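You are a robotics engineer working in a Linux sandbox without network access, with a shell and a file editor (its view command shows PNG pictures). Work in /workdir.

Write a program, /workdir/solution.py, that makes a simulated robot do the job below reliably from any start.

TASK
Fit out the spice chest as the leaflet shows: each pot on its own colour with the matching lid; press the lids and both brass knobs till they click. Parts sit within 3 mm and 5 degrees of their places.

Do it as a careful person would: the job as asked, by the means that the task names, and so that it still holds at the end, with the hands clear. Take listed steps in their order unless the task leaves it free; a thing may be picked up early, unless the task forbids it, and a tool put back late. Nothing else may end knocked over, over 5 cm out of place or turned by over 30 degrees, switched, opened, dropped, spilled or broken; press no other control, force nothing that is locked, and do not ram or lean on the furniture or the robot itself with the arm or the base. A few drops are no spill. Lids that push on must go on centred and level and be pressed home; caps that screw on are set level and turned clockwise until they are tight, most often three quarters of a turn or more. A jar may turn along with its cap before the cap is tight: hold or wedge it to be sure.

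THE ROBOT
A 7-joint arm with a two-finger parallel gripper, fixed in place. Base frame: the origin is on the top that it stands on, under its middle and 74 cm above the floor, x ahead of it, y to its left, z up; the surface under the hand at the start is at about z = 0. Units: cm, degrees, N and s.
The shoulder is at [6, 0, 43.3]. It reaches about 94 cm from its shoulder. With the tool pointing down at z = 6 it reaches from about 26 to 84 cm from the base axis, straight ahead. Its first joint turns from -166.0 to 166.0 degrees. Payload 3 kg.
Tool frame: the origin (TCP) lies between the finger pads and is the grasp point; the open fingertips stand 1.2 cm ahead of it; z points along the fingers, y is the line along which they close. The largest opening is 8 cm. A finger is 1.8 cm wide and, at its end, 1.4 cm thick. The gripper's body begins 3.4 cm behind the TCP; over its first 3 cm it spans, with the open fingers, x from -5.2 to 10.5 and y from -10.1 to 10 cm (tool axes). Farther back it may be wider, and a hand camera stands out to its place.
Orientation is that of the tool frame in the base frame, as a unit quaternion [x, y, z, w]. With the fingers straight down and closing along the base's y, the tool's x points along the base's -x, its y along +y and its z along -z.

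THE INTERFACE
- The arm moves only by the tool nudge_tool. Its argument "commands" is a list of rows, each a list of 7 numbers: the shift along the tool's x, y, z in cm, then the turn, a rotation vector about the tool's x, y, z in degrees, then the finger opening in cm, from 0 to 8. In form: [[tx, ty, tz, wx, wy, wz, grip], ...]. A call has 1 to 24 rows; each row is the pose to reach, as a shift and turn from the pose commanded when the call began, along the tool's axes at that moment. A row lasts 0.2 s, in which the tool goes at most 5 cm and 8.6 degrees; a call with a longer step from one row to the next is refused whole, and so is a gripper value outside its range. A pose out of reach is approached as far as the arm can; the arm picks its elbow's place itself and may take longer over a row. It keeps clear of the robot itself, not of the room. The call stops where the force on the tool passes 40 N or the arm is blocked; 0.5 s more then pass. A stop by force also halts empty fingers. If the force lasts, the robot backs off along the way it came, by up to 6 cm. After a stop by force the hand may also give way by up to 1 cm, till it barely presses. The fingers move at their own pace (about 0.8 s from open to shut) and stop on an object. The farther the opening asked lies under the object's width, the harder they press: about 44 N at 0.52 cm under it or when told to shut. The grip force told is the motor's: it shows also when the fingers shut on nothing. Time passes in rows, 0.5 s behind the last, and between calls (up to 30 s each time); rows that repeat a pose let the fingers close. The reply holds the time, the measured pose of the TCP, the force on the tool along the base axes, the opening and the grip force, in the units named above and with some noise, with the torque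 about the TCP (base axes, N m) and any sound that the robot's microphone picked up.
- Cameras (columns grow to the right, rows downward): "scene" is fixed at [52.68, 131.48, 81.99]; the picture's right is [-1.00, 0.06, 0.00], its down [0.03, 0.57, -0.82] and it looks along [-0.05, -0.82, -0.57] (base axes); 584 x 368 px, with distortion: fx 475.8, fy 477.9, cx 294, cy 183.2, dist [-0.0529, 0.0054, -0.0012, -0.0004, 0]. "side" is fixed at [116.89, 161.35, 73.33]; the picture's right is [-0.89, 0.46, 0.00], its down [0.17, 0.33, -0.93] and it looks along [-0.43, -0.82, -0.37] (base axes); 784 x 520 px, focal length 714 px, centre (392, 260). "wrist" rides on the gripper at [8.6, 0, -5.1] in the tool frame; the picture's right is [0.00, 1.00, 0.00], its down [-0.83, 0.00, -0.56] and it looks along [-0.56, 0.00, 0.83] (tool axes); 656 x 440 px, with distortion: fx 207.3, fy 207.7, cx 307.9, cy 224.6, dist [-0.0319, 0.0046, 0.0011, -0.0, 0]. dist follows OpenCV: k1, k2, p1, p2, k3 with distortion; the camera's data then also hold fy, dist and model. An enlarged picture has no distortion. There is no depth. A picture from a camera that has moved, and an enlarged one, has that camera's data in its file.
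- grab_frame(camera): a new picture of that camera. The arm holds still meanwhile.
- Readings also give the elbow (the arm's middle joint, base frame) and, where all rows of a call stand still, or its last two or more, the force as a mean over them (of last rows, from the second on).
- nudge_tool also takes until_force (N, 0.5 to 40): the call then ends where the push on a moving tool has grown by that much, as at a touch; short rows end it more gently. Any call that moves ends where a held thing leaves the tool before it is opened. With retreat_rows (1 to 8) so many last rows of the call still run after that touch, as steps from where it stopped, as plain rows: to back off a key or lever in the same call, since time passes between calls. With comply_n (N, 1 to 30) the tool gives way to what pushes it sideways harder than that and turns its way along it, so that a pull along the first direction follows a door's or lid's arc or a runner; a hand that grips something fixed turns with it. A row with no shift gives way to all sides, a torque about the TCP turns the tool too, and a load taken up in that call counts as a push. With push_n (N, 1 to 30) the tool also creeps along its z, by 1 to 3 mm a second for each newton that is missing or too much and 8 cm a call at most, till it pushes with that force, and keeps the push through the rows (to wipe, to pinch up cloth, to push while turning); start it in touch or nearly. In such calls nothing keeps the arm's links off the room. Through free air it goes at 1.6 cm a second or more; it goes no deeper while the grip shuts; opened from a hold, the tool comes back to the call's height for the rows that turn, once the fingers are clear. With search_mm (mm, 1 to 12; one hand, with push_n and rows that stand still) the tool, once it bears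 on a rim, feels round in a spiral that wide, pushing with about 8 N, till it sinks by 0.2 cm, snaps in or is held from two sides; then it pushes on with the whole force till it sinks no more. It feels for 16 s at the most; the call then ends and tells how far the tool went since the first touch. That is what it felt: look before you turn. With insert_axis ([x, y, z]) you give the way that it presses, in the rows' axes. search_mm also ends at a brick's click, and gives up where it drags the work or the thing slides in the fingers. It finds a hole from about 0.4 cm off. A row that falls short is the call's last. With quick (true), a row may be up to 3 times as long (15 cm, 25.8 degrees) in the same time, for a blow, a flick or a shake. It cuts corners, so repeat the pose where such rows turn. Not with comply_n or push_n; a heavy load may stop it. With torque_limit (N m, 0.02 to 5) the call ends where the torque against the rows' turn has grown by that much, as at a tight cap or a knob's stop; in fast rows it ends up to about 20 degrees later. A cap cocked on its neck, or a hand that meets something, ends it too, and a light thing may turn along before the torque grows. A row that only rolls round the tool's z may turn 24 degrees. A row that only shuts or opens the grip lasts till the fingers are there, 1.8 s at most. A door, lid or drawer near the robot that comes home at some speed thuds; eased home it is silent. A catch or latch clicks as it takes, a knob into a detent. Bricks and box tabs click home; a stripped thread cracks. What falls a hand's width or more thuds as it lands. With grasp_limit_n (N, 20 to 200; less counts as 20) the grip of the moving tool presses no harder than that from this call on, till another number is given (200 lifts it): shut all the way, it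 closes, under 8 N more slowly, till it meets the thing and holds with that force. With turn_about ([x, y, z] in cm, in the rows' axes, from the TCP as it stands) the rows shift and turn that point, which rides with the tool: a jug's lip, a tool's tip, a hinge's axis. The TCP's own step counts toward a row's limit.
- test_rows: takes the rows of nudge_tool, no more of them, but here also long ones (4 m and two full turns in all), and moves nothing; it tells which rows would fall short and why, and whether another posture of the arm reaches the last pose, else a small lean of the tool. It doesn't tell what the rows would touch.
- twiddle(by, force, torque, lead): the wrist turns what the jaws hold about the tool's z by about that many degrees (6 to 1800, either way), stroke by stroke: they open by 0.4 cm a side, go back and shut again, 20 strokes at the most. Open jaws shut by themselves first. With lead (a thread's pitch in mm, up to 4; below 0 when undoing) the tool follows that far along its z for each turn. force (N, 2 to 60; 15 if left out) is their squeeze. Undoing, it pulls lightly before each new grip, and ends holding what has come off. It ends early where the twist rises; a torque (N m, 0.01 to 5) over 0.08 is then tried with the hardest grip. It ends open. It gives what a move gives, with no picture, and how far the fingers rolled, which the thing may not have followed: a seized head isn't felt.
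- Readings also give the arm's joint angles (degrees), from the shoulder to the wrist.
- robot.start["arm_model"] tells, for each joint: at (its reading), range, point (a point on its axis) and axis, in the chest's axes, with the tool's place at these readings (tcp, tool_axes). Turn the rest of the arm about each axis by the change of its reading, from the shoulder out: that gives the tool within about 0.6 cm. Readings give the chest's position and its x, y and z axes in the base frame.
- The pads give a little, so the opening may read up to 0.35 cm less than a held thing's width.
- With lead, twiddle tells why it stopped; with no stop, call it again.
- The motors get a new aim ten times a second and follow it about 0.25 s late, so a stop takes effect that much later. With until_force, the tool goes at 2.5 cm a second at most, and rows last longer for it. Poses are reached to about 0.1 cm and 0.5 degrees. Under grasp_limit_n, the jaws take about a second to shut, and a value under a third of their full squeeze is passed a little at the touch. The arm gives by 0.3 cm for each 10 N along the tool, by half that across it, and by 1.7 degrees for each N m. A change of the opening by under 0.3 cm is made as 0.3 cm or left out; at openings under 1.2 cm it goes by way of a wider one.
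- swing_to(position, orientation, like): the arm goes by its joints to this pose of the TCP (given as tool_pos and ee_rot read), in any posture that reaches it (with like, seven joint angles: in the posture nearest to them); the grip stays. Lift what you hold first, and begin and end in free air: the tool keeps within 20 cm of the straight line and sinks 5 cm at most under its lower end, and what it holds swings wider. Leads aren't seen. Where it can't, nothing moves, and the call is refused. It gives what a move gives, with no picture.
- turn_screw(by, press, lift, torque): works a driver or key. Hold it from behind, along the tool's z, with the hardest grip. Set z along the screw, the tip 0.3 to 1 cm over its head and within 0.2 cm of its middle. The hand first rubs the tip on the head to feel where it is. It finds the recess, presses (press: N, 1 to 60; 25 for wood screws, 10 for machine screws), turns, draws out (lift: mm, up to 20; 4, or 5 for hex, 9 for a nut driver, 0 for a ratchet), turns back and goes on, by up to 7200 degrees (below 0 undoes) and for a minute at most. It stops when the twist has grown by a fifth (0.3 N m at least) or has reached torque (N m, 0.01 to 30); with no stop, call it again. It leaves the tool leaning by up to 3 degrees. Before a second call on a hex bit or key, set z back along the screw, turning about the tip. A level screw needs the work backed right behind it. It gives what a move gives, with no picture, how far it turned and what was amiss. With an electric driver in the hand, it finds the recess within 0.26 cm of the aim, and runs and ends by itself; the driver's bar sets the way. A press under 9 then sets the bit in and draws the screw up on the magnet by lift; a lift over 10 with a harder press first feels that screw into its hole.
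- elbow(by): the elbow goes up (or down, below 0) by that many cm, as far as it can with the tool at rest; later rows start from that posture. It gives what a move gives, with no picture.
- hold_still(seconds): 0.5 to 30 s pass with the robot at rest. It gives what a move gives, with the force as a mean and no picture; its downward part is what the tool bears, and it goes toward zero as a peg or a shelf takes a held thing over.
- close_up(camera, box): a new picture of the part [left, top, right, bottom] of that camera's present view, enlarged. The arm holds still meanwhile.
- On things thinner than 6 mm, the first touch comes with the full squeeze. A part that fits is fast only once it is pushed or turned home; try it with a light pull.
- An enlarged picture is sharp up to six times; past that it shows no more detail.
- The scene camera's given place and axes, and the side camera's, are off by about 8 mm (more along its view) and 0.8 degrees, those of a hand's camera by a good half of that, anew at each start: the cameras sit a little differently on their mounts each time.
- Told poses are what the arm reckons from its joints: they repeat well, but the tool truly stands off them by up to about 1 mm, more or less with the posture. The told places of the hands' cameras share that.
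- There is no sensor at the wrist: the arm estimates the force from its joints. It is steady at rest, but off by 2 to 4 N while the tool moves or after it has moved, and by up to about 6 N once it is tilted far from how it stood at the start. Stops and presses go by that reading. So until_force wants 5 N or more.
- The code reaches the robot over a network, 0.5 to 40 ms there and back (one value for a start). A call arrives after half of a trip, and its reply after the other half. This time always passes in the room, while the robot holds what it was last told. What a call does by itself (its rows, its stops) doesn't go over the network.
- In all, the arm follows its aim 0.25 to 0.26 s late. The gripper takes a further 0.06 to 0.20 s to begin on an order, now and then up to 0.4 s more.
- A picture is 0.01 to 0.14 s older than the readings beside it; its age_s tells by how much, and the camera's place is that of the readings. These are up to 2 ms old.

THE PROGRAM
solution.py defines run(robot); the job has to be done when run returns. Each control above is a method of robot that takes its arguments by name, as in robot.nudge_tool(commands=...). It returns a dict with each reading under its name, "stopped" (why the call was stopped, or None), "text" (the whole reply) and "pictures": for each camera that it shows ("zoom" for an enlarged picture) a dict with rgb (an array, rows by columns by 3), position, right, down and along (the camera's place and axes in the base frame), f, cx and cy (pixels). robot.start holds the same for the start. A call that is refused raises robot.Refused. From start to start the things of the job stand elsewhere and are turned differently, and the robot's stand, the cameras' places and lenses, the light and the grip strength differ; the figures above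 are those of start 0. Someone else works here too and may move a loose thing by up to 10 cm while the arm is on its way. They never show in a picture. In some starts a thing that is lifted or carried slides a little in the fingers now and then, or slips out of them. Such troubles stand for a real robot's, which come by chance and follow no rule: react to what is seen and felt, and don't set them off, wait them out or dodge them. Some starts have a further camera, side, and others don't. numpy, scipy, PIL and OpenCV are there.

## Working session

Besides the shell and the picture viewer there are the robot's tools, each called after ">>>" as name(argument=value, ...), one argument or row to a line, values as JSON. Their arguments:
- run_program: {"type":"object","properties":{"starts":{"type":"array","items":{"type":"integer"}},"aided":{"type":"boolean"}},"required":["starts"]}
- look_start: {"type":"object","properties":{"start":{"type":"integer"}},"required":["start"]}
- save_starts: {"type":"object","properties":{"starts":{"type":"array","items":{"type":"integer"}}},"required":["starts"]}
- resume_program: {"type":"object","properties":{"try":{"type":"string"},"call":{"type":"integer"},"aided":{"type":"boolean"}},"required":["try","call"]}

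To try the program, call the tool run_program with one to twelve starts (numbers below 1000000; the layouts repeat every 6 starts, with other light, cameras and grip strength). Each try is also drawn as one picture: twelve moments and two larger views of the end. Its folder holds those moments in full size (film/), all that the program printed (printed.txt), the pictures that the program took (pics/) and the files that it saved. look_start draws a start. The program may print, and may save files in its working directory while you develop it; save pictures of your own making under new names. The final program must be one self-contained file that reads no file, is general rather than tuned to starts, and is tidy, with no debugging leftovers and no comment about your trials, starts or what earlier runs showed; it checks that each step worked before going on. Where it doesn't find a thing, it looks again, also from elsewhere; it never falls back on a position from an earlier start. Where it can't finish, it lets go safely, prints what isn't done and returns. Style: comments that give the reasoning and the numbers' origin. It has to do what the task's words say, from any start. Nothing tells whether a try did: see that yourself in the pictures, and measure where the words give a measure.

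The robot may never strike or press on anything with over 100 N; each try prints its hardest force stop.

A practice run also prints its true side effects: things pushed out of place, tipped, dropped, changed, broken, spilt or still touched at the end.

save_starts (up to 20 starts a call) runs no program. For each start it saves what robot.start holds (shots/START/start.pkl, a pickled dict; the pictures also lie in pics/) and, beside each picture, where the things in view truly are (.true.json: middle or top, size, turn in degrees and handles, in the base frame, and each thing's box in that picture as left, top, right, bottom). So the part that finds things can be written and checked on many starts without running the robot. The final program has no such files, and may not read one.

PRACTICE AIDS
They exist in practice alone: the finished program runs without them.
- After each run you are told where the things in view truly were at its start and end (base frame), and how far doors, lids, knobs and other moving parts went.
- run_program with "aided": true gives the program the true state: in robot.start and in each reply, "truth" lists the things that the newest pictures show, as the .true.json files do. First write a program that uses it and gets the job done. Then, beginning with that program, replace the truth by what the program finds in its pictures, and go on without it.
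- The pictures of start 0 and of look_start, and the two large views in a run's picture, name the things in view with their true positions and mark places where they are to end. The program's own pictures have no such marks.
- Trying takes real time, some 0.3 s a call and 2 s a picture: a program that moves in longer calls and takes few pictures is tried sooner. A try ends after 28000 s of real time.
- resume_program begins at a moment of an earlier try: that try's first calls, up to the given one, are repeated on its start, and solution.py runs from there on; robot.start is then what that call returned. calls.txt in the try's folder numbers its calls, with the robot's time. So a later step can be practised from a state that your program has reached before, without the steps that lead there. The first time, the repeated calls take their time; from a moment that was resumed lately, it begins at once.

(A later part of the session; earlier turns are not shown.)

```bash
cd /workdir; sed -n 1,420p solution.py
```

```text
"""Fits out the spice chest in the leaflet's order: dividers, pots, lids, cover, brass knobs.

Each thing is known by its shape. The same shape is matched to the edges in the hand camera's
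pictures (on the table, in the fingers and in the chest) and keeps the hand clear of it.
Units are cm, degrees and N. A pose is a 4 x 4 matrix in the base frame.
"""
from collections import Counter
from functools import lru_cache
from itertools import product
from typing import NamedTuple

import cv2
import numpy as np
from scipy.optimize import least_squares, linear_sum_assignment
from scipy.spatial.distance import cdist
from scipy.spatial.transform import Rotation

# ---------------------------------------------------------------------------------- geometry

UP = np.array([0.0, 0.0, 1.0])
norm = np.linalg.norm


def frame(shift=(0, 0, 0), turn=(0, 0, 0)):
    """The pose with this origin and this rotation vector."""
    pose = np.eye(4)
    pose[:3, :3] = cv2.Rodrigues(np.radians(np.array(turn, float)))[0]
    pose[:3, 3] = shift
    return pose


def upright(x, y, z=0.0, yaw=0.0):
    return frame((x, y, z), (0, 0, yaw))


def hand_pose(point, yaw, lean=0.0):
    """The tool pointing down, its camera looking towards `yaw`; a lean lifts the camera's side."""
    return frame(point, (0, 0, yaw)) @ frame(turn=(0, 180 + lean, 0))


def raised(pose, by):
    return frame((0, 0, by)) @ pose


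def inverse(pose):
    return np.linalg.inv(pose)


def apply(pose, points):
    return np.asarray(points, float) @ pose[:3, :3].T + pose[:3, 3]


def offset(first, second):
    """Shift and rotation vector that lead from the first pose to the second, in the first's axes."""
    step = inverse(first) @ second
    return np.r_[step[:3, 3], Rotation.from_matrix(step[:3, :3]).as_rotvec(degrees=True)]


def wrap(angle, period=360.0):
    return (angle + period / 2) % period - period / 2


def heading(vector):
    return np.degrees(np.arctan2(vector[1], vector[0]))


def toward(angle):
    return np.array([np.cos(np.radians(angle)), np.sin(np.radians(angle)), 0.0])


def yaw_of(pose):
    """Heading of a pose, taken from its y axis, which stays level when the hand leans."""
    return heading(pose[:3, 1]) - 90


def tilt_of(pose):
    return np.degrees(np.arccos(np.clip(pose[2, 2], -1, 1)))


def apart(first, second):
    """Level distance between two poses."""
    return norm(first[:2, 3] - second[:2, 3])


def is_near(first, second):
    """Whether two poses agree to 5 mm or 5 degrees, which is less than the open fingers leave free."""
    return norm(offset(first, second) / (1, 1, 1, 10, 10, 10)) < 0.5


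def spaced(low, high, step):
    return np.linspace(low, high, int(np.ceil((high - low) / step)) + 1)


def around(radius, step):
    """Level shifts in a honeycomb of that radius, the shortest first."""
    counts = range(-int(2 * radius / step), int(2 * radius / step) + 1)
    shifts = [step * (i * toward(0) + j * toward(60)) for i in counts for j in counts]
    return sorted((shift for shift in shifts if norm(shift) < 1.001 * radius), key=norm)


# ------------------------------------------------------------------------------------ shapes

class Solid:
    """A box or an upright cylinder, given by its extents along the axes of `pose`."""

    def __init__(self, x, y, z, is_round=False, pose=np.eye(4)):
        low, high = np.sort([x, y, z], axis=1).T
        self.half = (high - low) / 2
        self.pose = pose @ frame((low + high) / 2)
        self.back = inverse(self.pose)
        self.is_round = is_round

    def distance(self, points):
        local = apply(self.back, points)
        over = np.abs(local) - self.half
        if self.is_round:
            over = np.c_[norm(local[:, :2], axis=1) - self.half[0], over[:, 2]]
        return norm(np.maximum(over, 0), axis=1) + np.minimum(over.max(axis=1), 0)

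    def hides(self, points, eye, grown):
        """Which sight lines pass through the solid, grown by that much on all sides."""
        start, half = apply(self.back, eye), self.half + grown
        ray = apply(self.back, points) - start + 1e-9
        ends = np.stack([(-half - start) / ray, (half - start) / ray])
        enter, leave = ends.min(axis=0).max(axis=1), ends.max(axis=0).min(axis=1)
        if self.is_round:
            square, along = (ray[:, :2] ** 2).sum(axis=1), ray[:, :2] @ start[:2]
            root = np.sqrt(np.maximum(along ** 2 - square * (start[:2] @ start[:2] - half[0] ** 2), 0))
            enter = np.maximum(enter, (-along - root) / square)
            leave = np.minimum(leave, (-along + root) / square)
        return (enter > 0) & (enter < np.minimum(leave, 1))

    def skin(self, step):
        """Points all over the surface."""
        grid = np.stack(np.meshgrid(*[spaced(-h, h, step) for h in self.half]), -1).reshape(-1, 3)
        grid = grid[np.isclose(np.abs(grid), self.half).any(axis=1)]
        if self.is_round:
            grid[:, :2] /= np.maximum(norm(grid[:, :2], axis=1) / self.half[0], 1)[:, None]
        return apply(self.pose, grid)


def block(half_x, half_y, low, high):
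    return Solid((-half_x, half_x), (-half_y, half_y), (low, high))


def cylinder(radius, low, high, x=0.0, y=0.0):
    return Solid((x - radius, x + radius), (y - radius, y + radius), (low, high), is_round=True)


def line(start, end, step=0.5):
    """An edge, as rows of a point and the edge's direction there."""
    start, span = np.array(start, float), np.subtract(end, start)
    count = max(3, int(norm(span) / step))
    points = start + span * ((np.arange(count) + 1) / (count + 1))[:, None]
    return np.c_[points, np.tile(span / norm(span), (count, 1))]


def chain(corners, z, step=0.5):
    return np.vstack([line((*a, z), (*b, z), step) for a, b in zip(corners, corners[1:])])


def rectangle(left, right, near, far, z, step=0.5):
    return chain([(left, near), (right, near), (right, far), (left, far), (left, near)], z, step)


def ring(radius, z, x=0.0, y=0.0, count=48):
    angle = np.arange(count) * 2 * np.pi / count
    cos, sin = np.cos(angle), np.sin(angle)
    return np.c_[x + radius * cos, y + radius * sin, np.full(count, z), -sin, cos, np.zeros(count)]


def moved(pose, edges):
    return np.c_[apply(pose, edges[:, :3]), edges[:, 3:] @ pose[:3, :3].T]


class Shape:
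    """A thing's solids and edges, about the middle of its foot.

    The edges at height `key` are its plainest outline from above. It looks the same after a
    turn by `period`; 0 stands for a round thing. Where the outline tells little from afar, `patch`
    gives a mix of red, green and blue, points where that is strong and points where it is weak.
    """

    def __init__(self, solids, edges=(), key=0.0, period=0, grain=0.8, patch=None):
        self.solids, self.key, self.period, self.patch = solids, key, period, patch
        self.edges = np.vstack([np.empty((0, 6)), *edges])
        self.skin = np.vstack([solid.skin(grain) for solid in solids])
        self.height = self.skin[:, 2].max()
        self.radius = norm(self.skin[:, :2], axis=1).max()

    def middle(self, pose):
        return apply(pose, self.height / 2 * UP)

    def lowest(self, pose):
        return apply(pose, self.skin)[:, 2].min()

    def lying(self, pitch=0.0, roll=0.0):
        """Its pose on the table, with its middle over the origin, when it is tipped by these angles."""
        pose = frame(turn=(0, pitch, 0)) @ frame(turn=(roll, 0, 0)) @ frame(-self.height / 2 * UP)
        return raised(pose, -self.lowest(pose))

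    def turned_over(self, pose):
        return pose @ frame(self.height * UP, (180, 0, 0))

    def spun_level(self, pose):
        """The same pose, with a round thing that is tipped spun till its y axis is level."""
        return pose @ upright(0, 0, 0, heading(-pose[2])) if not self.period and 15 < tilt_of(pose) < 165 else pose

    def distance(self, pose, points):
        local = apply(inverse(pose), points)
        return np.min([solid.distance(local) for solid in self.solids], axis=0)

    def hides(self, pose, points, eye, grown):
        points, eye = apply(inverse(pose), points), apply(inverse(pose), eye)
        return np.any([solid.hides(points, eye, grown) for solid in self.solids], axis=0)

    def outline(self, pose, eye):
        """The edges that show from `eye`, with the cylinders' sides, in the base frame."""
        edges, local = [self.edges], apply(inverse(pose), eye)
        for solid in self.solids:
            middle, (radius, _, half) = solid.pose[:3, 3], solid.half
            away = norm((local - middle)[:2])
            # From nearly overhead a cylinder's sides shrink to nothing.
            if solid.is_round and half > 0.4 and away > radius + 0.25 * abs(local[2]):
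                for sign in (-1, 1):
                    angle = heading(local - middle) + sign * np.degrees(np.arccos(radius / away))
                    side = middle + radius * toward(angle)
                    edges.append(line(side - half * UP, side + half * UP, half / 4))
        edges = moved(pose, np.vstack(edges))
        return edges[~self.hides(pose, edges[:, :3], eye, -0.02)]


def nearest(shape, pose, other):
    """Of the poses in which the shape looks the same, the one that is turned most like the other."""
    turn = yaw_of(other) - yaw_of(pose)
    return pose @ upright(0, 0, 0, turn - wrap(turn, shape.period) if shape.period else turn)


class Thing:
    """A shape at a pose; the pose is None while it isn't known."""

    def __init__(self, shape, pose=None, name=""):
        self.shape, self.pose, self.name = shape, pose, name
        self.riders = []                      # the things that move with it
        self.lost_at = None                   # where it was before it went missing
        self.fallen = False                   # whether it may lie any way up, or on something
        self.lead = 0.0                       # by how much the last pictures favour its pose over the one turned over

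    def shift_to(self, pose):
        for rider in self.riders:
            rider.pose = pose @ inverse(self.pose) @ rider.pose
        self.pose = pose

    @property
    def skin(self):
        return apply(self.pose, self.shape.skin)

    @property
    def middle(self):
        return self.shape.middle(self.pose)

    def distance(self, points):
        return self.shape.distance(self.pose, points)


# The kit's sizes were measured in enlarged pictures that were rectified to the parts' faces.
SIDES = (-1, 1)
PITCH = 6.5                                   # from one compartment to the next
SPOTS = [(x * PITCH, y * PITCH / 2) for x in (-1, 0, 1) for y in SIDES]
FLOOR, WALL_TOP = 2.0, 4.2                    # heights in the base
PIN_X, PIN_HEIGHT = 12.5, 1.4                 # the pins: from the base's middle, and over the cover's tabs
DIVIDER_HEIGHT, RACK_FLOOR = 3.2, 0.5         # the dividers wait upright in a rack
POT_HEIGHT, PLUG = 5.0, 0.6                   # a lid's plug goes that deep into its pot
COVER_INSIDE = 10.1                           # from the cover's middle to the inside of its end walls
TAB = 0.4                                     # thickness of the cover's tabs, on which the knobs sit


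def base_shape():
    solids = [block(13.8, 7.35, 0, FLOOR)]
    edges = [rectangle(-10.6, 10.6, -7.35, 7.35, WALL_TOP), rectangle(-9.5, 9.5, -6.25, 6.25, WALL_TOP)]
    edges += [ring(radius, FLOOR + 0.02, x, y, 32) for x, y in SPOTS for radius in (2.0, 2.6)]
    for s in SIDES:
        solids += [Solid((9.5 * s, 10.6 * s), (-7.35, 7.35), (0, WALL_TOP)),
                   Solid((-10.6, 10.6), (6.25 * s, 7.35 * s), (0, WALL_TOP)),
                   Solid((10.0 * s, 13.8 * s), (-1.3, 1.3), (0, WALL_TOP))]
        edges += [chain([(10.6 * s, -w), (13.8 * s, -w), (13.8 * s, w), (10.6 * s, w)], z, step)
                  for w, z, step in ((1.3, WALL_TOP, 0.25), (7.35, FLOOR, 0.5))]
    return Shape(solids, edges, WALL_TOP, 180)


def divider_shape(half, notches, notched_edge):
    """A board 0.5 thick. Its notches are 0.6 wide and go half way through from its top (1) or foot (-1)."""
    z = DIVIDER_HEIGHT
    notch_heights = z / 2, z / 2 * (1 + notched_edge)
    cuts = [x + 0.3 * s for x in notches for s in SIDES]
    ends = [-half, *(cuts if notched_edge > 0 else ()), half]              # of the top's stretches
    edges = [line((x, -0.2, z), (x, 0.2, z), 0.06) for x in ends]
    edges += [line((half * s, -0.2, 0), (half * s, 0.2, 0), 0.06) for s in SIDES]
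    for y in (-0.25, 0.25):
        edges += [line((a, y, z), (b, y, z), 0.25) for a, b in zip(ends[::2], ends[1::2])]
        edges += [line((-half, y, 0), (half, y, 0), 0.6)]
        edges += [line((half * s, y, 0), (half * s, y, z), 0.3) for s in SIDES]
        edges += [line(*((x, y, height) for height in notch_heights), 0.2) for x in cuts]
    return Shape([block(half, 0.25, 0, z)], edges, z, 180)


def cover_shape():
    solids = [block(1.4, 7.35, 5.0, 5.4), cylinder(1.1, 5.4, 7.7)]
    edges = [rectangle(-10.6, 10.6, -7.35, 7.35, 5.4)]
    for s in SIDES:
        solids += [Solid((1.4 * s, 10.6 * s), (-7.35, 7.35), (0, 5.4)),
                   Solid((10.6 * s, 13.8 * s), (-1.3, 1.3), (0, TAB))]
        edges += [rectangle(1.4 * s, COVER_INSIDE * s, -6.85, 6.85, 5.4), ring(0.5, TAB, PIN_X * s, count=8),
                  chain([(10.6 * s, -1.3), (13.8 * s, -1.3), (13.8 * s, 1.3), (10.6 * s, 1.3)], TAB)]
    return Shape(solids, edges, 5.4, 180)


def leaflet_shape():
    """A sheet of 42 x 31 that leans back by 30 degrees, with its dark "from above" panel."""
    sheet = frame(turn=(60, 0, 0))
    edges = [rectangle(-21, 21, 0, 30.9, 0, 0.7), rectangle(6.3, 19.1, 1.45, 8.5, 0, 0.4)]
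    solids = [Solid((-21, 21), (0, 30.9), (-0.5, 0), pose=sheet), Solid((-21, 21), (4, 18), (0, 5))]
    panel, paper = (moved(sheet, rectangle(6.3 - d, 19.1 + d, 1.45 - d, 8.5 + d, 0, 2.5))[:, :3] for d in (-0.8, 0.6))
    return Shape(solids, [moved(sheet, edge) for edge in edges], 0.0, 360, 3, ((0, -0.5, -0.5), panel, paper))


@lru_cache(maxsize=None)
def hand_shape(opening):
    """The hand in the tool frame: body, wrist, the box on its back, the camera, the fingers."""
    solids = [block(2.0, 10.1, -6, -3.4), block(2.4, 10.3, -11.5, -6), cylinder(4.6, -30, -11),
              block(2.6, 9.2, -14.5, -11.5), Solid((-5.25, -2.4), (-1.7, 1.7), (-8.3, -4.4)),
              Solid((-1.3, 1.3), (-1.3, 1.3), (-1.3, 1.3), pose=frame((9.2, 0, -6.7), (0, -34, 0))),
              Solid((-3, 3), (-0.6, 0.6), (-0.5, 0.5), pose=frame((5.6, 0, -8.4), (0, -21, 0)))]
    for s in SIDES:
        pad = s * opening / 2
        solids += [Solid((-0.9, 0.9), (pad, pad + 1.4 * s), (-0.6, 1.2)),
                   Solid((-1.0, 1.0), (pad + 0.8 * s, pad + 2.0 * s), (-1.5, -0.6)),
                   Solid((-1.1, 1.1), (pad + 1.2 * s, pad + 2.6 * s), (-3.4, -1.5))]
    return Shape(solids)


BASE, COVER, LEAFLET = base_shape(), cover_shape(), leaflet_shape()
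LONG_NOTCHES, SHORT_NOTCHES = ((-PITCH / 2, PITCH / 2), 1), ((0,), -1)
LONG, SHORT = DIVIDERS = divider_shape(9.85, *LONG_NOTCHES), divider_shape(6.6, *SHORT_NOTCHES)
NOTCHES = {LONG: LONG_NOTCHES, SHORT: SHORT_NOTCHES}
STRETCH = Shape([block(1, 0.25, 0, DIVIDER_HEIGHT)],                        # 2 cm of a divider's length
                [line((-1, y, z), (1, y, z), 0.06) for y in (-0.25, 0.25) for z in (0, DIVIDER_HEIGHT)], DIVIDER_HEIGHT)
RIBS = [(slot + 0.32 * s, slot + 0.92 * s) for slot in (-4, 0, 4) for s in SIDES]
RACK = Shape([block(4.5, 5.3, 0, RACK_FLOOR)] + [Solid((-4.5, 4.5), rib, (0, 1.5)) for rib in RIBS],
             [rectangle(-4.5, 4.5, *rib, 1.5) for rib in RIBS] + [rectangle(-4.5, 4.5, -5.3, 5.3, RACK_FLOOR, 0.25)],
             1.5, 180)
POT = Shape([cylinder(2.2, 0, 0.25), cylinder(2.4, 0.25, POT_HEIGHT)],
            [ring(2.2, 0), ring(2.29, POT_HEIGHT)] + [ring(2.4, z) for z in (0.25, 1.2, 4.0, POT_HEIGHT)], POT_HEIGHT)
LID = Shape([cylinder(2.04, 0, PLUG), cylinder(2.45, PLUG, 0.9), cylinder(0.8, 0.9, 2.1)],
            [ring(1.94, 0), ring(2.04, 0), ring(2.45, PLUG), ring(2.45, 0.9, count=72),
             ring(0.8, 0.9, count=20), ring(0.7, 2.1, count=28)], 0.9)
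ON_POT = upright(0, 0, POT_HEIGHT - PLUG)                                   # a lid's pose on its pot
CLOSED_POT = Shape([*POT.solids, cylinder(2.45, POT_HEIGHT, 5.3), cylinder(0.8, 5.3, 6.5)],
                   [POT.edges, moved(ON_POT, LID.edges)], 5.3)
POTS = POT, CLOSED_POT
PIN = Shape([cylinder(0.36, 0, 1.28), cylinder(0.28, 1.28, PIN_HEIGHT)],
            [ring(0.36, 1.28, count=12), ring(0.28, PIN_HEIGHT, count=24)], PIN_HEIGHT)
KNOB = Shape([cylinder(0.9, 0, 1.55), cylinder(0.7, 1.55, 1.75)],
             [ring(0.43, 0, count=16), ring(0.9, 0, count=32), ring(0.9, 1.55, count=32), ring(0.7, 1.75, count=32)],
             1.55, patch=((0.5, 0.5, -1), ring(0.45, 1, count=6)[:, :3], ring(2.2, 1, count=16)[:, :3]))
# The robot's stand: a round foot, the plate that overhangs the table, the arm's foot and a post.
STAND = Shape([cylinder(12.5, 0, 6.5), Solid((-19, 14.7), (-13.2, 21), (6.5, 10.3)),
               cylinder(8.8, 10, 43, 6), cylinder(3, 10, 120, -13, 17)], grain=10)
# The leaflet stands at the back of the table, so all that lies behind it counts as wall.
WALL = Shape([Solid((-150, 150), (17, 150), (0, 150))], grain=150)

# The ways a part can come to lie on a level top, as pitch and roll. At 146 a lid rests on rim and knob.
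LIES = {POT: [(0, 0), (90, 0), (180, 0)], KNOB: [(0, 0), (90, 0), (180, 0)], LID: [(0, 0), (146, 0), (180, 0)],
        LONG: [(0, 0), (0, 90), (90, 0), (0, -90), (-90, 0), (180, 0)], COVER: [(0, 0)]}
LIES[SHORT], LIES[CLOSED_POT] = LIES[LONG], LIES[POT]
PROPPED = dict.fromkeys((*POTS, LID, KNOB), [(45, 0)]) | dict.fromkeys(DIVIDERS, [(0, 45), (0, -45)])


# ------------------------------------------------------------------------------------ vision

class Lens:
    """The projection of a picture, with the camera's pose (axes: right, down, along)."""

    def __init__(self, picture, camera):
        self.camera = camera
        self.size = np.array(picture["rgb"].shape[1::-1])
        self.focal = np.array([picture["f"], picture.get("fy", picture["f"])])
        self.centre = np.array([picture["cx"], picture["cy"]]) - 0.5
        self.dist = np.array(picture.get("dist", np.zeros(5)), float)

    @property
    def eye(self):
        return self.camera[:3, 3]

    def project(self, points):
        local = apply(inverse(self.camera), points)
        depth = np.maximum(local[..., 2], 0.4 * norm(local[..., :2], axis=-1) + 1e-6)
        x, y = local[..., 0] / depth, local[..., 1] / depth
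        k1, k2, p1, p2, k3 = self.dist
        r = x * x + y * y
        gain = 1 + r * (k1 + r * (k2 + r * k3))
        bent = [x * gain + 2 * p1 * x * y + p2 * (r + 2 * x * x), y * gain + p1 * (r + 2 * y * y) + 2 * p2 * x * y]
        return np.stack(bent, -1) * self.focal + self.centre


class View(Lens):
    """One picture of the hand camera; `hand` is the hand as it stood in it."""

    def __init__(self, picture, camera, hand):
        super().__init__(picture, camera)
        self.picture, self.hand = picture, hand
        self.rgb = picture["rgb"].astype(np.float32)
        # Taken against the brightness round it, an edge is as strong in the shade as in the light.
        smooth = cv2.GaussianBlur(self.rgb, (0, 0), 0.7) + 25
        self.tones = np.log(smooth)
        self.slopes = [slope / cv2.GaussianBlur(smooth, (0, 0), 7) for slope in slopes(smooth)]
        # Most of a picture is plain, so its median slope is the camera's grain.
        self.grain = 0.006 + 1.5 * np.median(norm(self.slopes[0][::4, ::4], axis=2))
        self.heeded = np.pad(np.ones(self.size[::-1] - 8, np.uint8), 4)    # where the picture tells anything
        self.likely = np.ones_like(self.heeded)                            # where edges may be the sought thing's
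```

>>> run_program(
  starts=[111,112,113,114,115,116,117,118,119,120,121,122],
  aided=false,
)

```text
start 111: the program ran to its end; ended at 1081 s after 712 calls; force stops 0; side effects: none; picture: runs/055_start111/film.png
truly, at the start (base frame, cm): teak chest base middle [48.1, 20.8, 3.0], turned -139.0 degrees; long divider middle [41.9, -13.7, 2.1], turned -136.0 degrees; short divider middle [36.3, -7.9, 2.1], turned -136.0 degrees; short divider middle [39.1, -10.8, 2.1], turned -136.0 degrees; brown spice pot middle [82.6, 31.8, 2.5], turned -140.0 degrees; red spice pot middle [70.9, 38.0, 2.5], turned -140.0 degrees; yellow spice pot middle [47.2, 38.0, 2.5], turned -134.0 degrees; green spice pot middle [61.4, 37.5, 2.5], turned -125.0 degrees; black spice pot middle [56.8, 49.2, 2.5], turned -113.0 degrees; chest cover middle [65.3, 7.7, 3.9], turned -133.0 degrees; white spice pot middle [72.2, 54.4, 2.5], turned -159.0 degrees; red pot lid middle [20.4, -1.9, 1.1], turned -111.0 degrees; brown pot lid middle [30.8, 11.2, 1.1], turned -125.0 degrees; white pot lid middle [33.6, 0.0, 1.1], turned -136.0 degrees; green pot lid middle [27.2, 21.6, 1.1], turned -156.0 degrees; black pot lid middle [38.7, 4.4, 1.1], turned -135.0 degrees
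truly, at the end (base frame, cm): teak chest base middle [48.1, 20.8, 3.0], turned -139.0 degrees; long divider middle [48.2, 20.8, 3.6], turned -139.0 degrees; short divider middle [50.6, 23.0, 3.6], turned -49.0 degrees; short divider middle [45.8, 18.7, 3.6], turned -49.0 degrees; brown spice pot middle [45.5, 14.1, 4.5], turned 52.0 degrees; red spice pot middle [55.2, 22.8, 4.5], turned -175.0 degrees; yellow spice pot middle [50.4, 18.4, 4.5], turned 178.0 degrees; green spice pot middle [46.1, 23.3, 4.5], turned -129.0 degrees; black spice pot middle [41.2, 19.1, 4.5], turned -71.0 degrees; chest cover middle [48.1, 20.8, 8.1], turned -138.0 degrees; white spice pot middle [50.8, 27.6, 4.5], turned 62.0 degrees; red pot lid middle [55.2, 22.8, 7.5], turned -71.0 degrees; brown pot lid middle [45.5, 14.1, 7.5], turned -143.0 degrees; white pot lid middle [50.8, 27.6, 7.5], turned -95.0 degrees; green pot lid middle [46.1, 23.3, 7.5], turned -145.0 degrees; black pot lid middle [41.2, 19.1, 7.5], turned -153.0 degrees
The spice chest is fitted out.

start 112: the program ran to its end; ended at 1097 s after 723 calls; force stops 0; side effects: none; picture: runs/055_start112/film.png
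truly, at the start (base frame, cm): teak chest base middle [48.8, 20.3, 3.0], turned -135.0 degrees; long divider middle [42.1, -13.3, 2.1], turned -145.0 degrees; short divider middle [37.5, -6.7, 2.1], turned -145.0 degrees; short divider middle [39.8, -10.0, 2.1], turned -145.0 degrees; brown spice pot middle [77.8, 45.0, 2.5], turned -119.0 degrees; red spice pot middle [73.4, 36.2, 2.5], turned -104.0 degrees; yellow spice pot middle [53.2, 41.7, 2.5], turned -144.0 degrees; green spice pot middle [59.4, 37.9, 2.5], turned -135.0 degrees; black spice pot middle [67.0, 41.4, 2.5], turned -138.0 degrees; chest cover middle [63.3, 10.5, 3.9], turned -139.0 degrees; white spice pot middle [64.1, 50.7, 2.5], turned -134.0 degrees; red pot lid middle [18.6, 14.1, 1.1], turned -167.0 degrees; brown pot lid middle [35.6, 26.7, 1.1], turned -168.0 degrees; white pot lid middle [32.6, 0.2, 1.1], turned -131.0 degrees; green pot lid middle [24.9, 3.1, 1.1], turned -113.0 degrees; black pot lid middle [39.3, 4.2, 1.1], turned -132.0 degrees
truly, at the end (base frame, cm): teak chest base middle [48.8, 20.3, 3.0], turned -135.0 degrees; long divider middle [48.8, 20.3, 3.6], turned -135.0 degrees; short divider middle [51.1, 22.6, 3.6], turned -45.0 degrees; short divider middle [46.5, 18.0, 3.6], turned -45.0 degrees; brown spice pot middle [46.6, 13.5, 4.5], turned 61.0 degrees; red spice pot middle [55.8, 22.7, 4.5], turned -118.0 degrees; yellow spice pot middle [51.2, 18.0, 4.5], turned 157.0 degrees; green spice pot middle [46.5, 22.7, 4.5], turned -119.0 degrees; black spice pot middle [42.0, 18.1, 4.5], turned -79.0 degrees; chest cover middle [48.8, 20.3, 8.1], turned -135.0 degrees; white spice pot middle [51.3, 27.3, 4.5], turned -133.0 degrees; red pot lid middle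 [55.8, 22.7, 7.5], turned -166.0 degrees; brown pot lid middle [46.6, 13.5, 7.5], turned -78.0 degrees; white pot lid middle [51.3, 27.3, 7.5], turned -85.0 degrees; green pot lid middle [46.5, 22.7, 7.5], turned -83.0 degrees; black pot lid middle [42.0, 18.1, 7.5], turned -117.0 degrees
black lid: things aren't as they were last seen
The spice chest is fitted out.

start 113: the program ran to its end; ended at 1045 s after 691 calls; force stops 0; side effects: none; picture: runs/055_start113/film.png
truly, at the start (base frame, cm): teak chest base middle [50.2, -18.6, 3.0], turned 172.0 degrees; long divider middle [21.9, -40.3, 2.1], turned -176.0 degrees; short divider middle [21.2, -32.4, 2.1], turned -176.0 degrees; short divider middle [21.5, -36.3, 2.1], turned -176.0 degrees; brown spice pot middle [82.4, -26.1, 2.5], turned 176.0 degrees; red spice pot middle [76.1, -35.4, 2.5], turned -160.0 degrees; yellow spice pot middle [69.6, -8.9, 2.5], turned -171.0 degrees; green spice pot middle [72.5, -24.1, 2.5], turned 179.0 degrees; black spice pot middle [78.5, -11.7, 2.5], turned -160.0 degrees; chest cover middle [54.4, -38.8, 3.9], turned 171.0 degrees; white spice pot middle [86.9, -5.5, 2.5], turned -176.0 degrees; red pot lid middle [23.1, -7.7, 1.1], turned -169.0 degrees; brown pot lid middle [38.4, -3.2, 1.1], turned -143.0 degrees; white pot lid middle [22.6, -25.3, 1.1], turned -164.0 degrees; green pot lid middle [22.9, -15.9, 1.1], turned 164.0 degrees; black pot lid middle [29.8, -22.9, 1.1], turned 180.0 degrees
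truly, at the end (base frame, cm): teak chest base middle [50.2, -18.6, 3.0], turned 172.0 degrees; long divider middle [50.2, -18.6, 3.6], turned 172.0 degrees; short divider middle [47.0, -18.1, 3.6], turned -98.0 degrees; short divider middle [53.4, -19.0, 3.6], turned -98.0 degrees; brown spice pot middle [43.3, -20.9, 4.5], turned 19.0 degrees; red spice pot middle [56.3, -22.7, 4.5], turned 178.0 degrees; yellow spice pot middle [49.8, -21.8, 4.5], turned 152.0 degrees; green spice pot middle [50.8, -15.3, 4.5], turned -158.0 degrees; black spice pot middle [44.2, -14.4, 4.5], turned -108.0 degrees; chest cover middle [50.2, -18.6, 8.1], turned 172.0 degrees; white spice pot middle [57.1, -16.1, 4.5], turned 74.0 degrees; red pot lid middle [56.3, -22.7, 7.5], turned -175.0 degrees; brown pot lid middle [43.3, -20.9, 7.5], turned -150.0 degrees; white pot lid middle [57.1, -16.1, 7.5], turned -112.0 degrees; green pot lid middle [50.8, -15.3, 7.5], turned -158.0 degrees; black pot lid middle [44.2, -14.4, 7.5], turned 172.0 degrees
white pot: it slipped out of the fingers
The spice chest is fitted out.

start 114: the program ran to its end; ended at 947 s after 662 calls; force stops 0; side effects: none; picture: runs/055_start114/film.png
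truly, at the start (base frame, cm): teak chest base middle [50.6, 21.3, 3.0], turned -138.0 degrees; long divider middle [49.4, -14.1, 2.1], turned -144.0 degrees; short divider middle [44.7, -7.6, 2.1], turned -144.0 degrees; short divider middle [47.0, -10.8, 2.1], turned -144.0 degrees; brown spice pot middle [83.3, 31.0, 2.5], turned -164.0 degrees; red spice pot middle [76.9, 23.7, 2.5], turned -171.0 degrees; yellow spice pot middle [59.3, 40.9, 2.5], turned -132.0 degrees; green spice pot middle [68.7, 30.7, 2.5], turned -132.0 degrees; black spice pot middle [67.2, 43.1, 2.5], turned -133.0 degrees; chest cover middle [63.6, 7.5, 3.9], turned -134.0 degrees; white spice pot middle [57.6, 54.1, 2.5], turned -165.0 degrees; red pot lid middle [21.1, 0.2, 1.1], turned -111.0 degrees; brown pot lid middle [29.5, 23.9, 1.1], turned -163.0 degrees; white pot lid middle [30.0, -2.4, 1.1], turned -136.0 degrees; green pot lid middle [26.7, 6.8, 1.1], turned -140.0 degrees; black pot lid middle [37.3, 5.7, 1.1], turned -169.0 degrees
truly, at the end (base frame, cm): teak chest base middle [50.6, 21.3, 3.0], turned -138.0 degrees; long divider middle [50.6, 21.3, 3.6], turned -138.0 degrees; short divider middle [53.0, 23.5, 3.6], turned -48.0 degrees; short divider middle [48.2, 19.1, 3.6], turned -48.0 degrees; brown spice pot middle [48.0, 14.6, 4.5], turned 29.0 degrees; red spice pot middle [57.6, 23.3, 4.5], turned 170.0 degrees; yellow spice pot middle [52.8, 18.9, 4.5], turned -180.0 degrees; green spice pot middle [48.5, 23.8, 4.5], turned -104.0 degrees; black spice pot middle [43.6, 19.4, 4.5], turned -91.0 degrees; chest cover middle [50.6, 21.3, 8.1], turned -138.0 degrees; white spice pot middle [53.3, 28.2, 4.5], turned -168.0 degrees; red pot lid middle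 [57.6, 23.3, 7.5], turned -83.0 degrees; brown pot lid middle [48.0, 14.6, 7.5], turned -166.0 degrees; white pot lid middle [53.3, 28.2, 7.5], turned -93.0 degrees; green pot lid middle [48.5, 23.8, 7.5], turned -113.0 degrees; black pot lid middle [43.6, 19.4, 7.5], turned -157.0 degrees
The spice chest is fitted out.

start 115: the program ran to its end; ended at 940 s after 634 calls; force stops 0; side effects: none; picture: runs/055_start115/film.png
truly, at the start (base frame, cm): teak chest base middle [40.4, -20.5, 3.0], turned -179.0 degrees; long divider middle [21.1, -41.3, 2.1], turned -178.0 degrees; short divider middle [20.7, -33.3, 2.1], turned -178.0 degrees; short divider middle [20.9, -37.3, 2.1], turned -178.0 degrees; brown spice pot middle [78.9, -31.6, 2.5], turned -164.0 degrees; red spice pot middle [69.9, -31.3, 2.5], turned -166.0 degrees; yellow spice pot middle [56.0, -3.0, 2.5], turned -161.0 degrees; green spice pot middle [60.8, -16.1, 2.5], turned 178.0 degrees; black spice pot middle [68.7, -9.9, 2.5], turned -179.0 degrees; chest cover middle [50.7, -38.2, 3.9], turned 180.0 degrees; white spice pot middle [79.6, -15.2, 2.5], turned 153.0 degrees; red pot lid middle [17.1, -6.3, 1.1], turned -171.0 degrees; brown pot lid middle [28.5, -5.9, 1.1], turned 174.0 degrees; white pot lid middle [10.6, -27.4, 1.1], turned -167.0 degrees; green pot lid middle [17.7, -14.6, 1.1], turned -143.0 degrees; black pot lid middle [20.8, -23.9, 1.1], turned -174.0 degrees
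truly, at the end (base frame, cm): teak chest base middle [40.4, -20.5, 3.0], turned -179.0 degrees; long divider middle [40.5, -20.5, 3.6], turned -179.0 degrees; short divider middle [43.7, -20.4, 3.6], turned -89.0 degrees; short divider middle [37.2, -20.5, 3.6], turned 91.0 degrees; brown spice pot middle [34.1, -23.9, 4.5], turned 17.0 degrees; red spice pot middle [47.0, -23.6, 4.5], turned 179.0 degrees; yellow spice pot middle [40.6, -23.8, 4.5], turned 155.0 degrees; green spice pot middle [40.4, -17.2, 4.5], turned -167.0 degrees; black spice pot middle [33.9, -17.4, 4.5], turned 123.0 degrees; chest cover middle [40.5, -20.4, 8.1], turned -179.0 degrees; white spice pot middle [46.9, -17.1, 4.5], turned 169.0 degrees; red pot lid middle [47.0, -23.6, 7.5], turned 161.0 degrees; brown pot lid middle [34.1, -23.9, 7.5], turned 160.0 degrees; white pot lid middle [46.9, -17.1, 7.5], turned -107.0 degrees; green pot lid middle [40.4, -17.2, 7.5], turned -112.0 degrees; black pot lid middle [33.9, -17.4, 7.5], turned -97.0 degrees
The spice chest is fitted out.

start 116: the program ran to its end; ended at 988 s after 658 calls; force stops 0; side effects: none; picture: runs/055_start116/film.png
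truly, at the start (base frame, cm): teak chest base middle [49.7, 20.6, 3.0], turned -141.0 degrees; long divider middle [42.4, -12.4, 2.1], turned -148.0 degrees; short divider middle [38.2, -5.6, 2.1], turned -148.0 degrees; short divider middle [40.3, -9.0, 2.1], turned -148.0 degrees; brown spice pot middle [79.6, 41.7, 2.5], turned -165.0 degrees; red spice pot middle [76.7, 25.5, 2.5], turned -120.0 degrees; yellow spice pot middle [60.1, 39.8, 2.5], turned -133.0 degrees; green spice pot middle [64.1, 33.3, 2.5], turned -148.0 degrees; black spice pot middle [53.0, 47.9, 2.5], turned -105.0 degrees; chest cover middle [64.9, 7.9, 3.9], turned -137.0 degrees; white spice pot middle [61.2, 54.8, 2.5], turned -130.0 degrees; red pot lid middle [19.4, 0.3, 1.1], turned -148.0 degrees; brown pot lid middle [31.9, 26.0, 1.1], turned -164.0 degrees; white pot lid middle [33.4, -0.2, 1.1], turned -124.0 degrees; green pot lid middle [20.1, 11.2, 1.1], turned -170.0 degrees; black pot lid middle [36.9, 6.3, 1.1], turned -131.0 degrees
truly, at the end (base frame, cm): teak chest base middle [49.7, 20.6, 3.0], turned -141.0 degrees; long divider middle [49.7, 20.6, 3.6], turned -141.0 degrees; short divider middle [52.2, 22.7, 3.6], turned -51.0 degrees; short divider middle [47.2, 18.6, 3.6], turned -51.0 degrees; brown spice pot middle [46.7, 14.0, 4.5], turned 10.0 degrees; red spice pot middle [56.9, 22.2, 4.5], turned -139.0 degrees; yellow spice pot middle [51.8, 18.1, 4.5], turned 176.0 degrees; green spice pot middle [47.7, 23.1, 4.5], turned -110.0 degrees; black spice pot middle [42.6, 19.0, 4.5], turned -66.0 degrees; chest cover middle [49.7, 20.6, 8.1], turned -141.0 degrees; white spice pot middle [52.7, 27.2, 4.5], turned -135.0 degrees; red pot lid middle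 [56.9, 22.2, 7.5], turned -124.0 degrees; brown pot lid middle [46.7, 14.0, 7.5], turned -80.0 degrees; white pot lid middle [52.7, 27.2, 7.5], turned -85.0 degrees; green pot lid middle [47.7, 23.1, 7.5], turned -162.0 degrees; black pot lid middle [42.6, 19.0, 7.5], turned -138.0 degrees
yellow pot: things aren't as they were last seen
The spice chest is fitted out.

start 117: the program ran to its end; ended at 1064 s after 667 calls; force stops 0; side effects: none; picture: runs/055_start117/film.png
truly, at the start (base frame, cm): teak chest base middle [48.1, 20.8, 3.0], turned -139.0 degrees; long divider middle [41.9, -13.7, 2.1], turned -136.0 degrees; short divider middle [36.3, -7.9, 2.1], turned -136.0 degrees; short divider middle [39.1, -10.8, 2.1], turned -136.0 degrees; brown spice pot middle [82.6, 31.8, 2.5], turned -140.0 degrees; red spice pot middle [70.9, 38.0, 2.5], turned -140.0 degrees; yellow spice pot middle [47.2, 38.0, 2.5], turned -134.0 degrees; green spice pot middle [61.4, 37.5, 2.5], turned -125.0 degrees; black spice pot middle [56.8, 49.2, 2.5], turned -113.0 degrees; chest cover middle [65.3, 7.7, 3.9], turned -133.0 degrees; white spice pot middle [72.2, 54.4, 2.5], turned -159.0 degrees; red pot lid middle [20.4, -1.9, 1.1], turned -111.0 degrees; brown pot lid middle [30.8, 11.2, 1.1], turned -125.0 degrees; white pot lid middle [33.6, 0.0, 1.1], turned -136.0 degrees; green pot lid middle [27.2, 21.6, 1.1], turned -156.0 degrees; black pot lid middle [38.7, 4.4, 1.1], turned -135.0 degrees
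truly, at the end (base frame, cm): teak chest base middle [48.1, 20.8, 3.0], turned -139.0 degrees; long divider middle [48.2, 20.8, 3.6], turned -139.0 degrees; short divider middle [50.6, 22.9, 3.6], turned -49.0 degrees; short divider middle [45.7, 18.6, 3.6], turned -48.0 degrees; brown spice pot middle [45.5, 14.1, 4.5], turned 52.0 degrees; red spice pot middle [55.2, 22.7, 4.5], turned -177.0 degrees; yellow spice pot middle [50.4, 18.5, 4.5], turned 178.0 degrees; green spice pot middle [46.1, 23.2, 4.5], turned -129.0 degrees; black spice pot middle [41.0, 19.0, 4.5], turned -71.0 degrees; chest cover middle [48.1, 20.8, 8.1], turned -139.0 degrees; white spice pot middle [50.9, 27.6, 4.5], turned 63.0 degrees; red pot lid middle [55.2, 22.7, 7.5], turned -70.0 degrees; brown pot lid middle [45.5, 14.1, 7.5], turned -143.0 degrees; white pot lid middle [50.9, 27.6, 7.5], turned -95.0 degrees; green pot lid middle [46.1, 23.2, 7.5], turned -145.0 degrees; black pot lid middle [41.0, 19.0, 7.5], turned -154.0 degrees
red pot: things aren't as they were last seen
The spice chest is fitted out.

start 118: the program ran to its end; ended at 1020 s after 683 calls; force stops 0; side effects: none; picture: runs/055_start118/film.png
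truly, at the start (base frame, cm): teak chest base middle [48.8, 20.3, 3.0], turned -135.0 degrees; long divider middle [42.1, -13.3, 2.1], turned -145.0 degrees; short divider middle [37.5, -6.7, 2.1], turned -145.0 degrees; short divider middle [39.8, -10.0, 2.1], turned -145.0 degrees; brown spice pot middle [77.8, 45.1, 2.5], turned -119.0 degrees; red spice pot middle [73.4, 36.3, 2.5], turned -104.0 degrees; yellow spice pot middle [53.1, 41.7, 2.5], turned -144.0 degrees; green spice pot middle [59.4, 38.0, 2.5], turned -135.0 degrees; black spice pot middle [67.0, 41.4, 2.5], turned -138.0 degrees; chest cover middle [63.3, 10.5, 3.9], turned -139.0 degrees; white spice pot middle [64.1, 50.7, 2.5], turned -133.0 degrees; red pot lid middle [18.6, 14.1, 1.1], turned -167.0 degrees; brown pot lid middle [35.6, 26.8, 1.1], turned -168.0 degrees; white pot lid middle [32.6, 0.2, 1.1], turned -130.0 degrees; green pot lid middle [24.9, 3.2, 1.1], turned -113.0 degrees; black pot lid middle [39.3, 4.2, 1.1], turned -132.0 degrees
truly, at the end (base frame, cm): teak chest base middle [48.8, 20.3, 3.0], turned -135.0 degrees; long divider middle [48.8, 20.3, 3.6], turned -135.0 degrees; short divider middle [51.1, 22.6, 3.6], turned -45.0 degrees; short divider middle [46.5, 18.0, 3.6], turned -45.0 degrees; brown spice pot middle [46.4, 13.6, 4.5], turned 61.0 degrees; red spice pot middle [55.7, 22.7, 4.5], turned -134.0 degrees; yellow spice pot middle [51.2, 18.2, 4.5], turned 156.0 degrees; green spice pot middle [46.5, 22.7, 4.5], turned -119.0 degrees; black spice pot middle [41.9, 18.1, 4.5], turned -78.0 degrees; chest cover middle [48.8, 20.3, 8.1], turned -135.0 degrees; white spice pot middle [51.3, 27.4, 4.5], turned -133.0 degrees; red pot lid middle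 [55.7, 22.7, 7.5], turned -166.0 degrees; brown pot lid middle [46.4, 13.6, 7.5], turned -79.0 degrees; white pot lid middle [51.3, 27.4, 7.5], turned -85.0 degrees; green pot lid middle [46.5, 22.7, 7.5], turned -84.0 degrees; black pot lid middle [41.9, 18.1, 7.5], turned -146.0 degrees
The spice chest is fitted out.

start 119: the program ran to its end; ended at 1107 s after 802 calls; force stops 0; side effects: none; picture: runs/055_start119/film.png
truly, at the start (base frame, cm): teak chest base middle [50.2, -18.6, 3.0], turned 172.0 degrees; long divider middle [21.9, -40.3, 2.1], turned -176.0 degrees; short divider middle [21.2, -32.4, 2.1], turned -176.0 degrees; short divider middle [21.5, -36.3, 2.1], turned -176.0 degrees; brown spice pot middle [82.4, -26.1, 2.5], turned 176.0 degrees; red spice pot middle [76.1, -35.4, 2.5], turned -160.0 degrees; yellow spice pot middle [69.6, -8.9, 2.5], turned -171.0 degrees; green spice pot middle [72.5, -24.1, 2.5], turned 179.0 degrees; black spice pot middle [78.5, -11.7, 2.5], turned -160.0 degrees; chest cover middle [54.4, -38.8, 3.9], turned 171.0 degrees; white spice pot middle [86.9, -5.5, 2.5], turned -176.0 degrees; red pot lid middle [23.1, -7.7, 1.1], turned -169.0 degrees; brown pot lid middle [38.4, -3.2, 1.1], turned -143.0 degrees; white pot lid middle [22.6, -25.3, 1.1], turned -164.0 degrees; green pot lid middle [22.9, -15.9, 1.1], turned 164.0 degrees; black pot lid middle [29.8, -22.9, 1.1], turned 180.0 degrees
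truly, at the end (base frame, cm): teak chest base middle [50.2, -18.6, 3.0], turned 172.0 degrees; long divider middle [50.2, -18.6, 3.6], turned 172.0 degrees; short divider middle [47.0, -18.2, 3.6], turned -98.0 degrees; short divider middle [53.4, -19.0, 3.6], turned -98.0 degrees; brown spice pot middle [43.4, -21.0, 4.5], turned 19.0 degrees; red spice pot middle [56.2, -22.7, 4.5], turned -180.0 degrees; yellow spice pot middle [49.9, -21.8, 4.5], turned 156.0 degrees; green spice pot middle [50.8, -15.4, 4.5], turned -159.0 degrees; black spice pot middle [44.3, -14.4, 4.5], turned -110.0 degrees; chest cover middle [50.2, -18.6, 8.1], turned 172.0 degrees; white spice pot middle [57.2, -16.2, 4.5], turned 71.0 degrees; red pot lid middle [56.2, -22.7, 7.5], turned -177.0 degrees; brown pot lid middle [43.4, -21.0, 7.5], turned -150.0 degrees; white pot lid middle [57.2, -16.2, 7.5], turned -112.0 degrees; green pot lid middle [50.8, -15.4, 7.5], turned -156.0 degrees; black pot lid middle [44.3, -14.4, 7.5], turned 172.0 degrees
second short divider: it has slid in the fingers
second short divider: it has slid in the fingers
The spice chest is fitted out.

start 120: the program ran to its end; ended at 941 s after 654 calls; force stops 0; side effects: none; picture: runs/055_start120/film.png
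truly, at the start (base frame, cm): teak chest base middle [50.6, 21.3, 3.0], turned -138.0 degrees; long divider middle [49.3, -14.1, 2.1], turned -144.0 degrees; short divider middle [44.7, -7.6, 2.1], turned -144.0 degrees; short divider middle [47.0, -10.9, 2.1], turned -144.0 degrees; brown spice pot middle [83.3, 31.0, 2.5], turned -164.0 degrees; red spice pot middle [76.9, 23.7, 2.5], turned -171.0 degrees; yellow spice pot middle [59.3, 40.9, 2.5], turned -132.0 degrees; green spice pot middle [68.7, 30.7, 2.5], turned -132.0 degrees; black spice pot middle [67.2, 43.1, 2.5], turned -133.0 degrees; chest cover middle [63.6, 7.5, 3.9], turned -134.0 degrees; white spice pot middle [57.6, 54.1, 2.5], turned -165.0 degrees; red pot lid middle [21.1, 0.1, 1.1], turned -111.0 degrees; brown pot lid middle [29.5, 23.9, 1.1], turned -163.0 degrees; white pot lid middle [30.0, -2.5, 1.1], turned -136.0 degrees; green pot lid middle [26.7, 6.8, 1.1], turned -140.0 degrees; black pot lid middle [37.3, 5.7, 1.1], turned -169.0 degrees
truly, at the end (base frame, cm): teak chest base middle [50.6, 21.3, 3.0], turned -138.0 degrees; long divider middle [50.6, 21.3, 3.6], turned -138.0 degrees; short divider middle [53.0, 23.5, 3.6], turned -48.0 degrees; short divider middle [48.2, 19.1, 3.6], turned -48.0 degrees; brown spice pot middle [48.1, 14.5, 4.5], turned 29.0 degrees; red spice pot middle [57.8, 23.3, 4.5], turned 171.0 degrees; yellow spice pot middle [52.9, 18.9, 4.5], turned -165.0 degrees; green spice pot middle [48.4, 23.7, 4.5], turned -104.0 degrees; black spice pot middle [43.6, 19.4, 4.5], turned -90.0 degrees; chest cover middle [50.6, 21.3, 8.1], turned -138.0 degrees; white spice pot middle [53.4, 28.1, 4.5], turned -168.0 degrees; red pot lid middle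 [57.8, 23.3, 7.5], turned -83.0 degrees; brown pot lid middle [48.1, 14.5, 7.5], turned -166.0 degrees; white pot lid middle [53.4, 28.1, 7.5], turned -94.0 degrees; green pot lid middle [48.4, 23.7, 7.5], turned -113.0 degrees; black pot lid middle [43.6, 19.4, 7.5], turned -157.0 degrees
cover: things aren't as they were last seen
The spice chest is fitted out.

start 121: the program ran to its end; ended at 945 s after 634 calls; force stops 0; side effects: none; picture: runs/055_start121/film.png
truly, at the start (base frame, cm): teak chest base middle [40.4, -20.5, 3.0], turned -179.0 degrees; long divider middle [21.1, -41.3, 2.1], turned -178.0 degrees; short divider middle [20.7, -33.3, 2.1], turned -178.0 degrees; short divider middle [20.9, -37.3, 2.1], turned -178.0 degrees; brown spice pot middle [78.9, -31.6, 2.5], turned -164.0 degrees; red spice pot middle [69.9, -31.3, 2.5], turned -166.0 degrees; yellow spice pot middle [56.0, -3.0, 2.5], turned -161.0 degrees; green spice pot middle [60.8, -16.1, 2.5], turned 178.0 degrees; black spice pot middle [68.7, -9.9, 2.5], turned -179.0 degrees; chest cover middle [50.7, -38.2, 3.9], turned 180.0 degrees; white spice pot middle [79.6, -15.2, 2.5], turned 153.0 degrees; red pot lid middle [17.1, -6.3, 1.1], turned -171.0 degrees; brown pot lid middle [28.5, -5.9, 1.1], turned 174.0 degrees; white pot lid middle [10.6, -27.4, 1.1], turned -167.0 degrees; green pot lid middle [17.7, -14.6, 1.1], turned -143.0 degrees; black pot lid middle [20.8, -23.9, 1.1], turned -174.0 degrees
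truly, at the end (base frame, cm): teak chest base middle [40.4, -20.5, 3.0], turned -179.0 degrees; long divider middle [40.5, -20.5, 3.6], turned 1.0 degrees; short divider middle [37.2, -20.6, 3.6], turned 91.0 degrees; short divider middle [43.7, -20.4, 3.6], turned -89.0 degrees; brown spice pot middle [34.1, -23.9, 4.5], turned -12.0 degrees; red spice pot middle [47.1, -23.6, 4.5], turned -180.0 degrees; yellow spice pot middle [40.7, -23.9, 4.5], turned 156.0 degrees; green spice pot middle [40.5, -17.2, 4.5], turned -166.0 degrees; black spice pot middle [34.0, -17.4, 4.5], turned 123.0 degrees; chest cover middle [40.4, -20.5, 8.1], turned -179.0 degrees; white spice pot middle [47.0, -17.1, 4.5], turned 169.0 degrees; red pot lid middle [47.1, -23.6, 7.5], turned 161.0 degrees; brown pot lid middle [34.1, -23.9, 7.5], turned 160.0 degrees; white pot lid middle [47.0, -17.1, 7.5], turned -106.0 degrees; green pot lid middle [40.5, -17.2, 7.5], turned -112.0 degrees; black pot lid middle [34.0, -17.4, 7.5], turned 173.0 degrees
brown pot: it slipped out of the fingers
The spice chest is fitted out.

start 122: the program ran to its end; ended at 969 s after 634 calls; force stops 0; side effects: none; picture: runs/055_start122/film.png
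truly, at the start (base frame, cm): teak chest base middle [49.7, 20.6, 3.0], turned -141.0 degrees; long divider middle [42.4, -12.4, 2.1], turned -148.0 degrees; short divider middle [38.2, -5.6, 2.1], turned -148.0 degrees; short divider middle [40.3, -9.0, 2.1], turned -148.0 degrees; brown spice pot middle [79.6, 41.7, 2.5], turned -165.0 degrees; red spice pot middle [76.7, 25.5, 2.5], turned -120.0 degrees; yellow spice pot middle [60.1, 39.8, 2.5], turned -133.0 degrees; green spice pot middle [64.1, 33.3, 2.5], turned -148.0 degrees; black spice pot middle [53.0, 47.9, 2.5], turned -105.0 degrees; chest cover middle [64.9, 7.9, 3.9], turned -137.0 degrees; white spice pot middle [61.2, 54.8, 2.5], turned -130.0 degrees; red pot lid middle [19.4, 0.3, 1.1], turned -148.0 degrees; brown pot lid middle [31.9, 26.0, 1.1], turned -164.0 degrees; white pot lid middle [33.4, -0.2, 1.1], turned -124.0 degrees; green pot lid middle [20.1, 11.2, 1.1], turned -170.0 degrees; black pot lid middle [36.9, 6.3, 1.1], turned -131.0 degrees
truly, at the end (base frame, cm): teak chest base middle [49.7, 20.6, 3.0], turned -141.0 degrees; long divider middle [49.7, 20.6, 3.6], turned -141.0 degrees; short divider middle [52.2, 22.6, 3.6], turned -51.0 degrees; short divider middle [47.2, 18.5, 3.6], turned -51.0 degrees; brown spice pot middle [46.7, 14.0, 4.5], turned 10.0 degrees; red spice pot middle [56.9, 22.3, 4.5], turned -140.0 degrees; yellow spice pot middle [51.9, 18.2, 4.5], turned 176.0 degrees; green spice pot middle [47.7, 23.2, 4.5], turned -139.0 degrees; black spice pot middle [42.6, 19.0, 4.5], turned -66.0 degrees; chest cover middle [49.7, 20.5, 8.1], turned -141.0 degrees; white spice pot middle [52.7, 27.2, 4.5], turned -135.0 degrees; red pot lid middle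 [56.9, 22.3, 7.5], turned -123.0 degrees; brown pot lid middle [46.7, 14.0, 7.5], turned -80.0 degrees; white pot lid middle [52.7, 27.2, 7.5], turned -85.0 degrees; green pot lid middle [47.7, 23.2, 7.5], turned -161.0 degrees; black pot lid middle [42.6, 19.0, 7.5], turned -123.0 degrees
The spice chest is fitted out.
```

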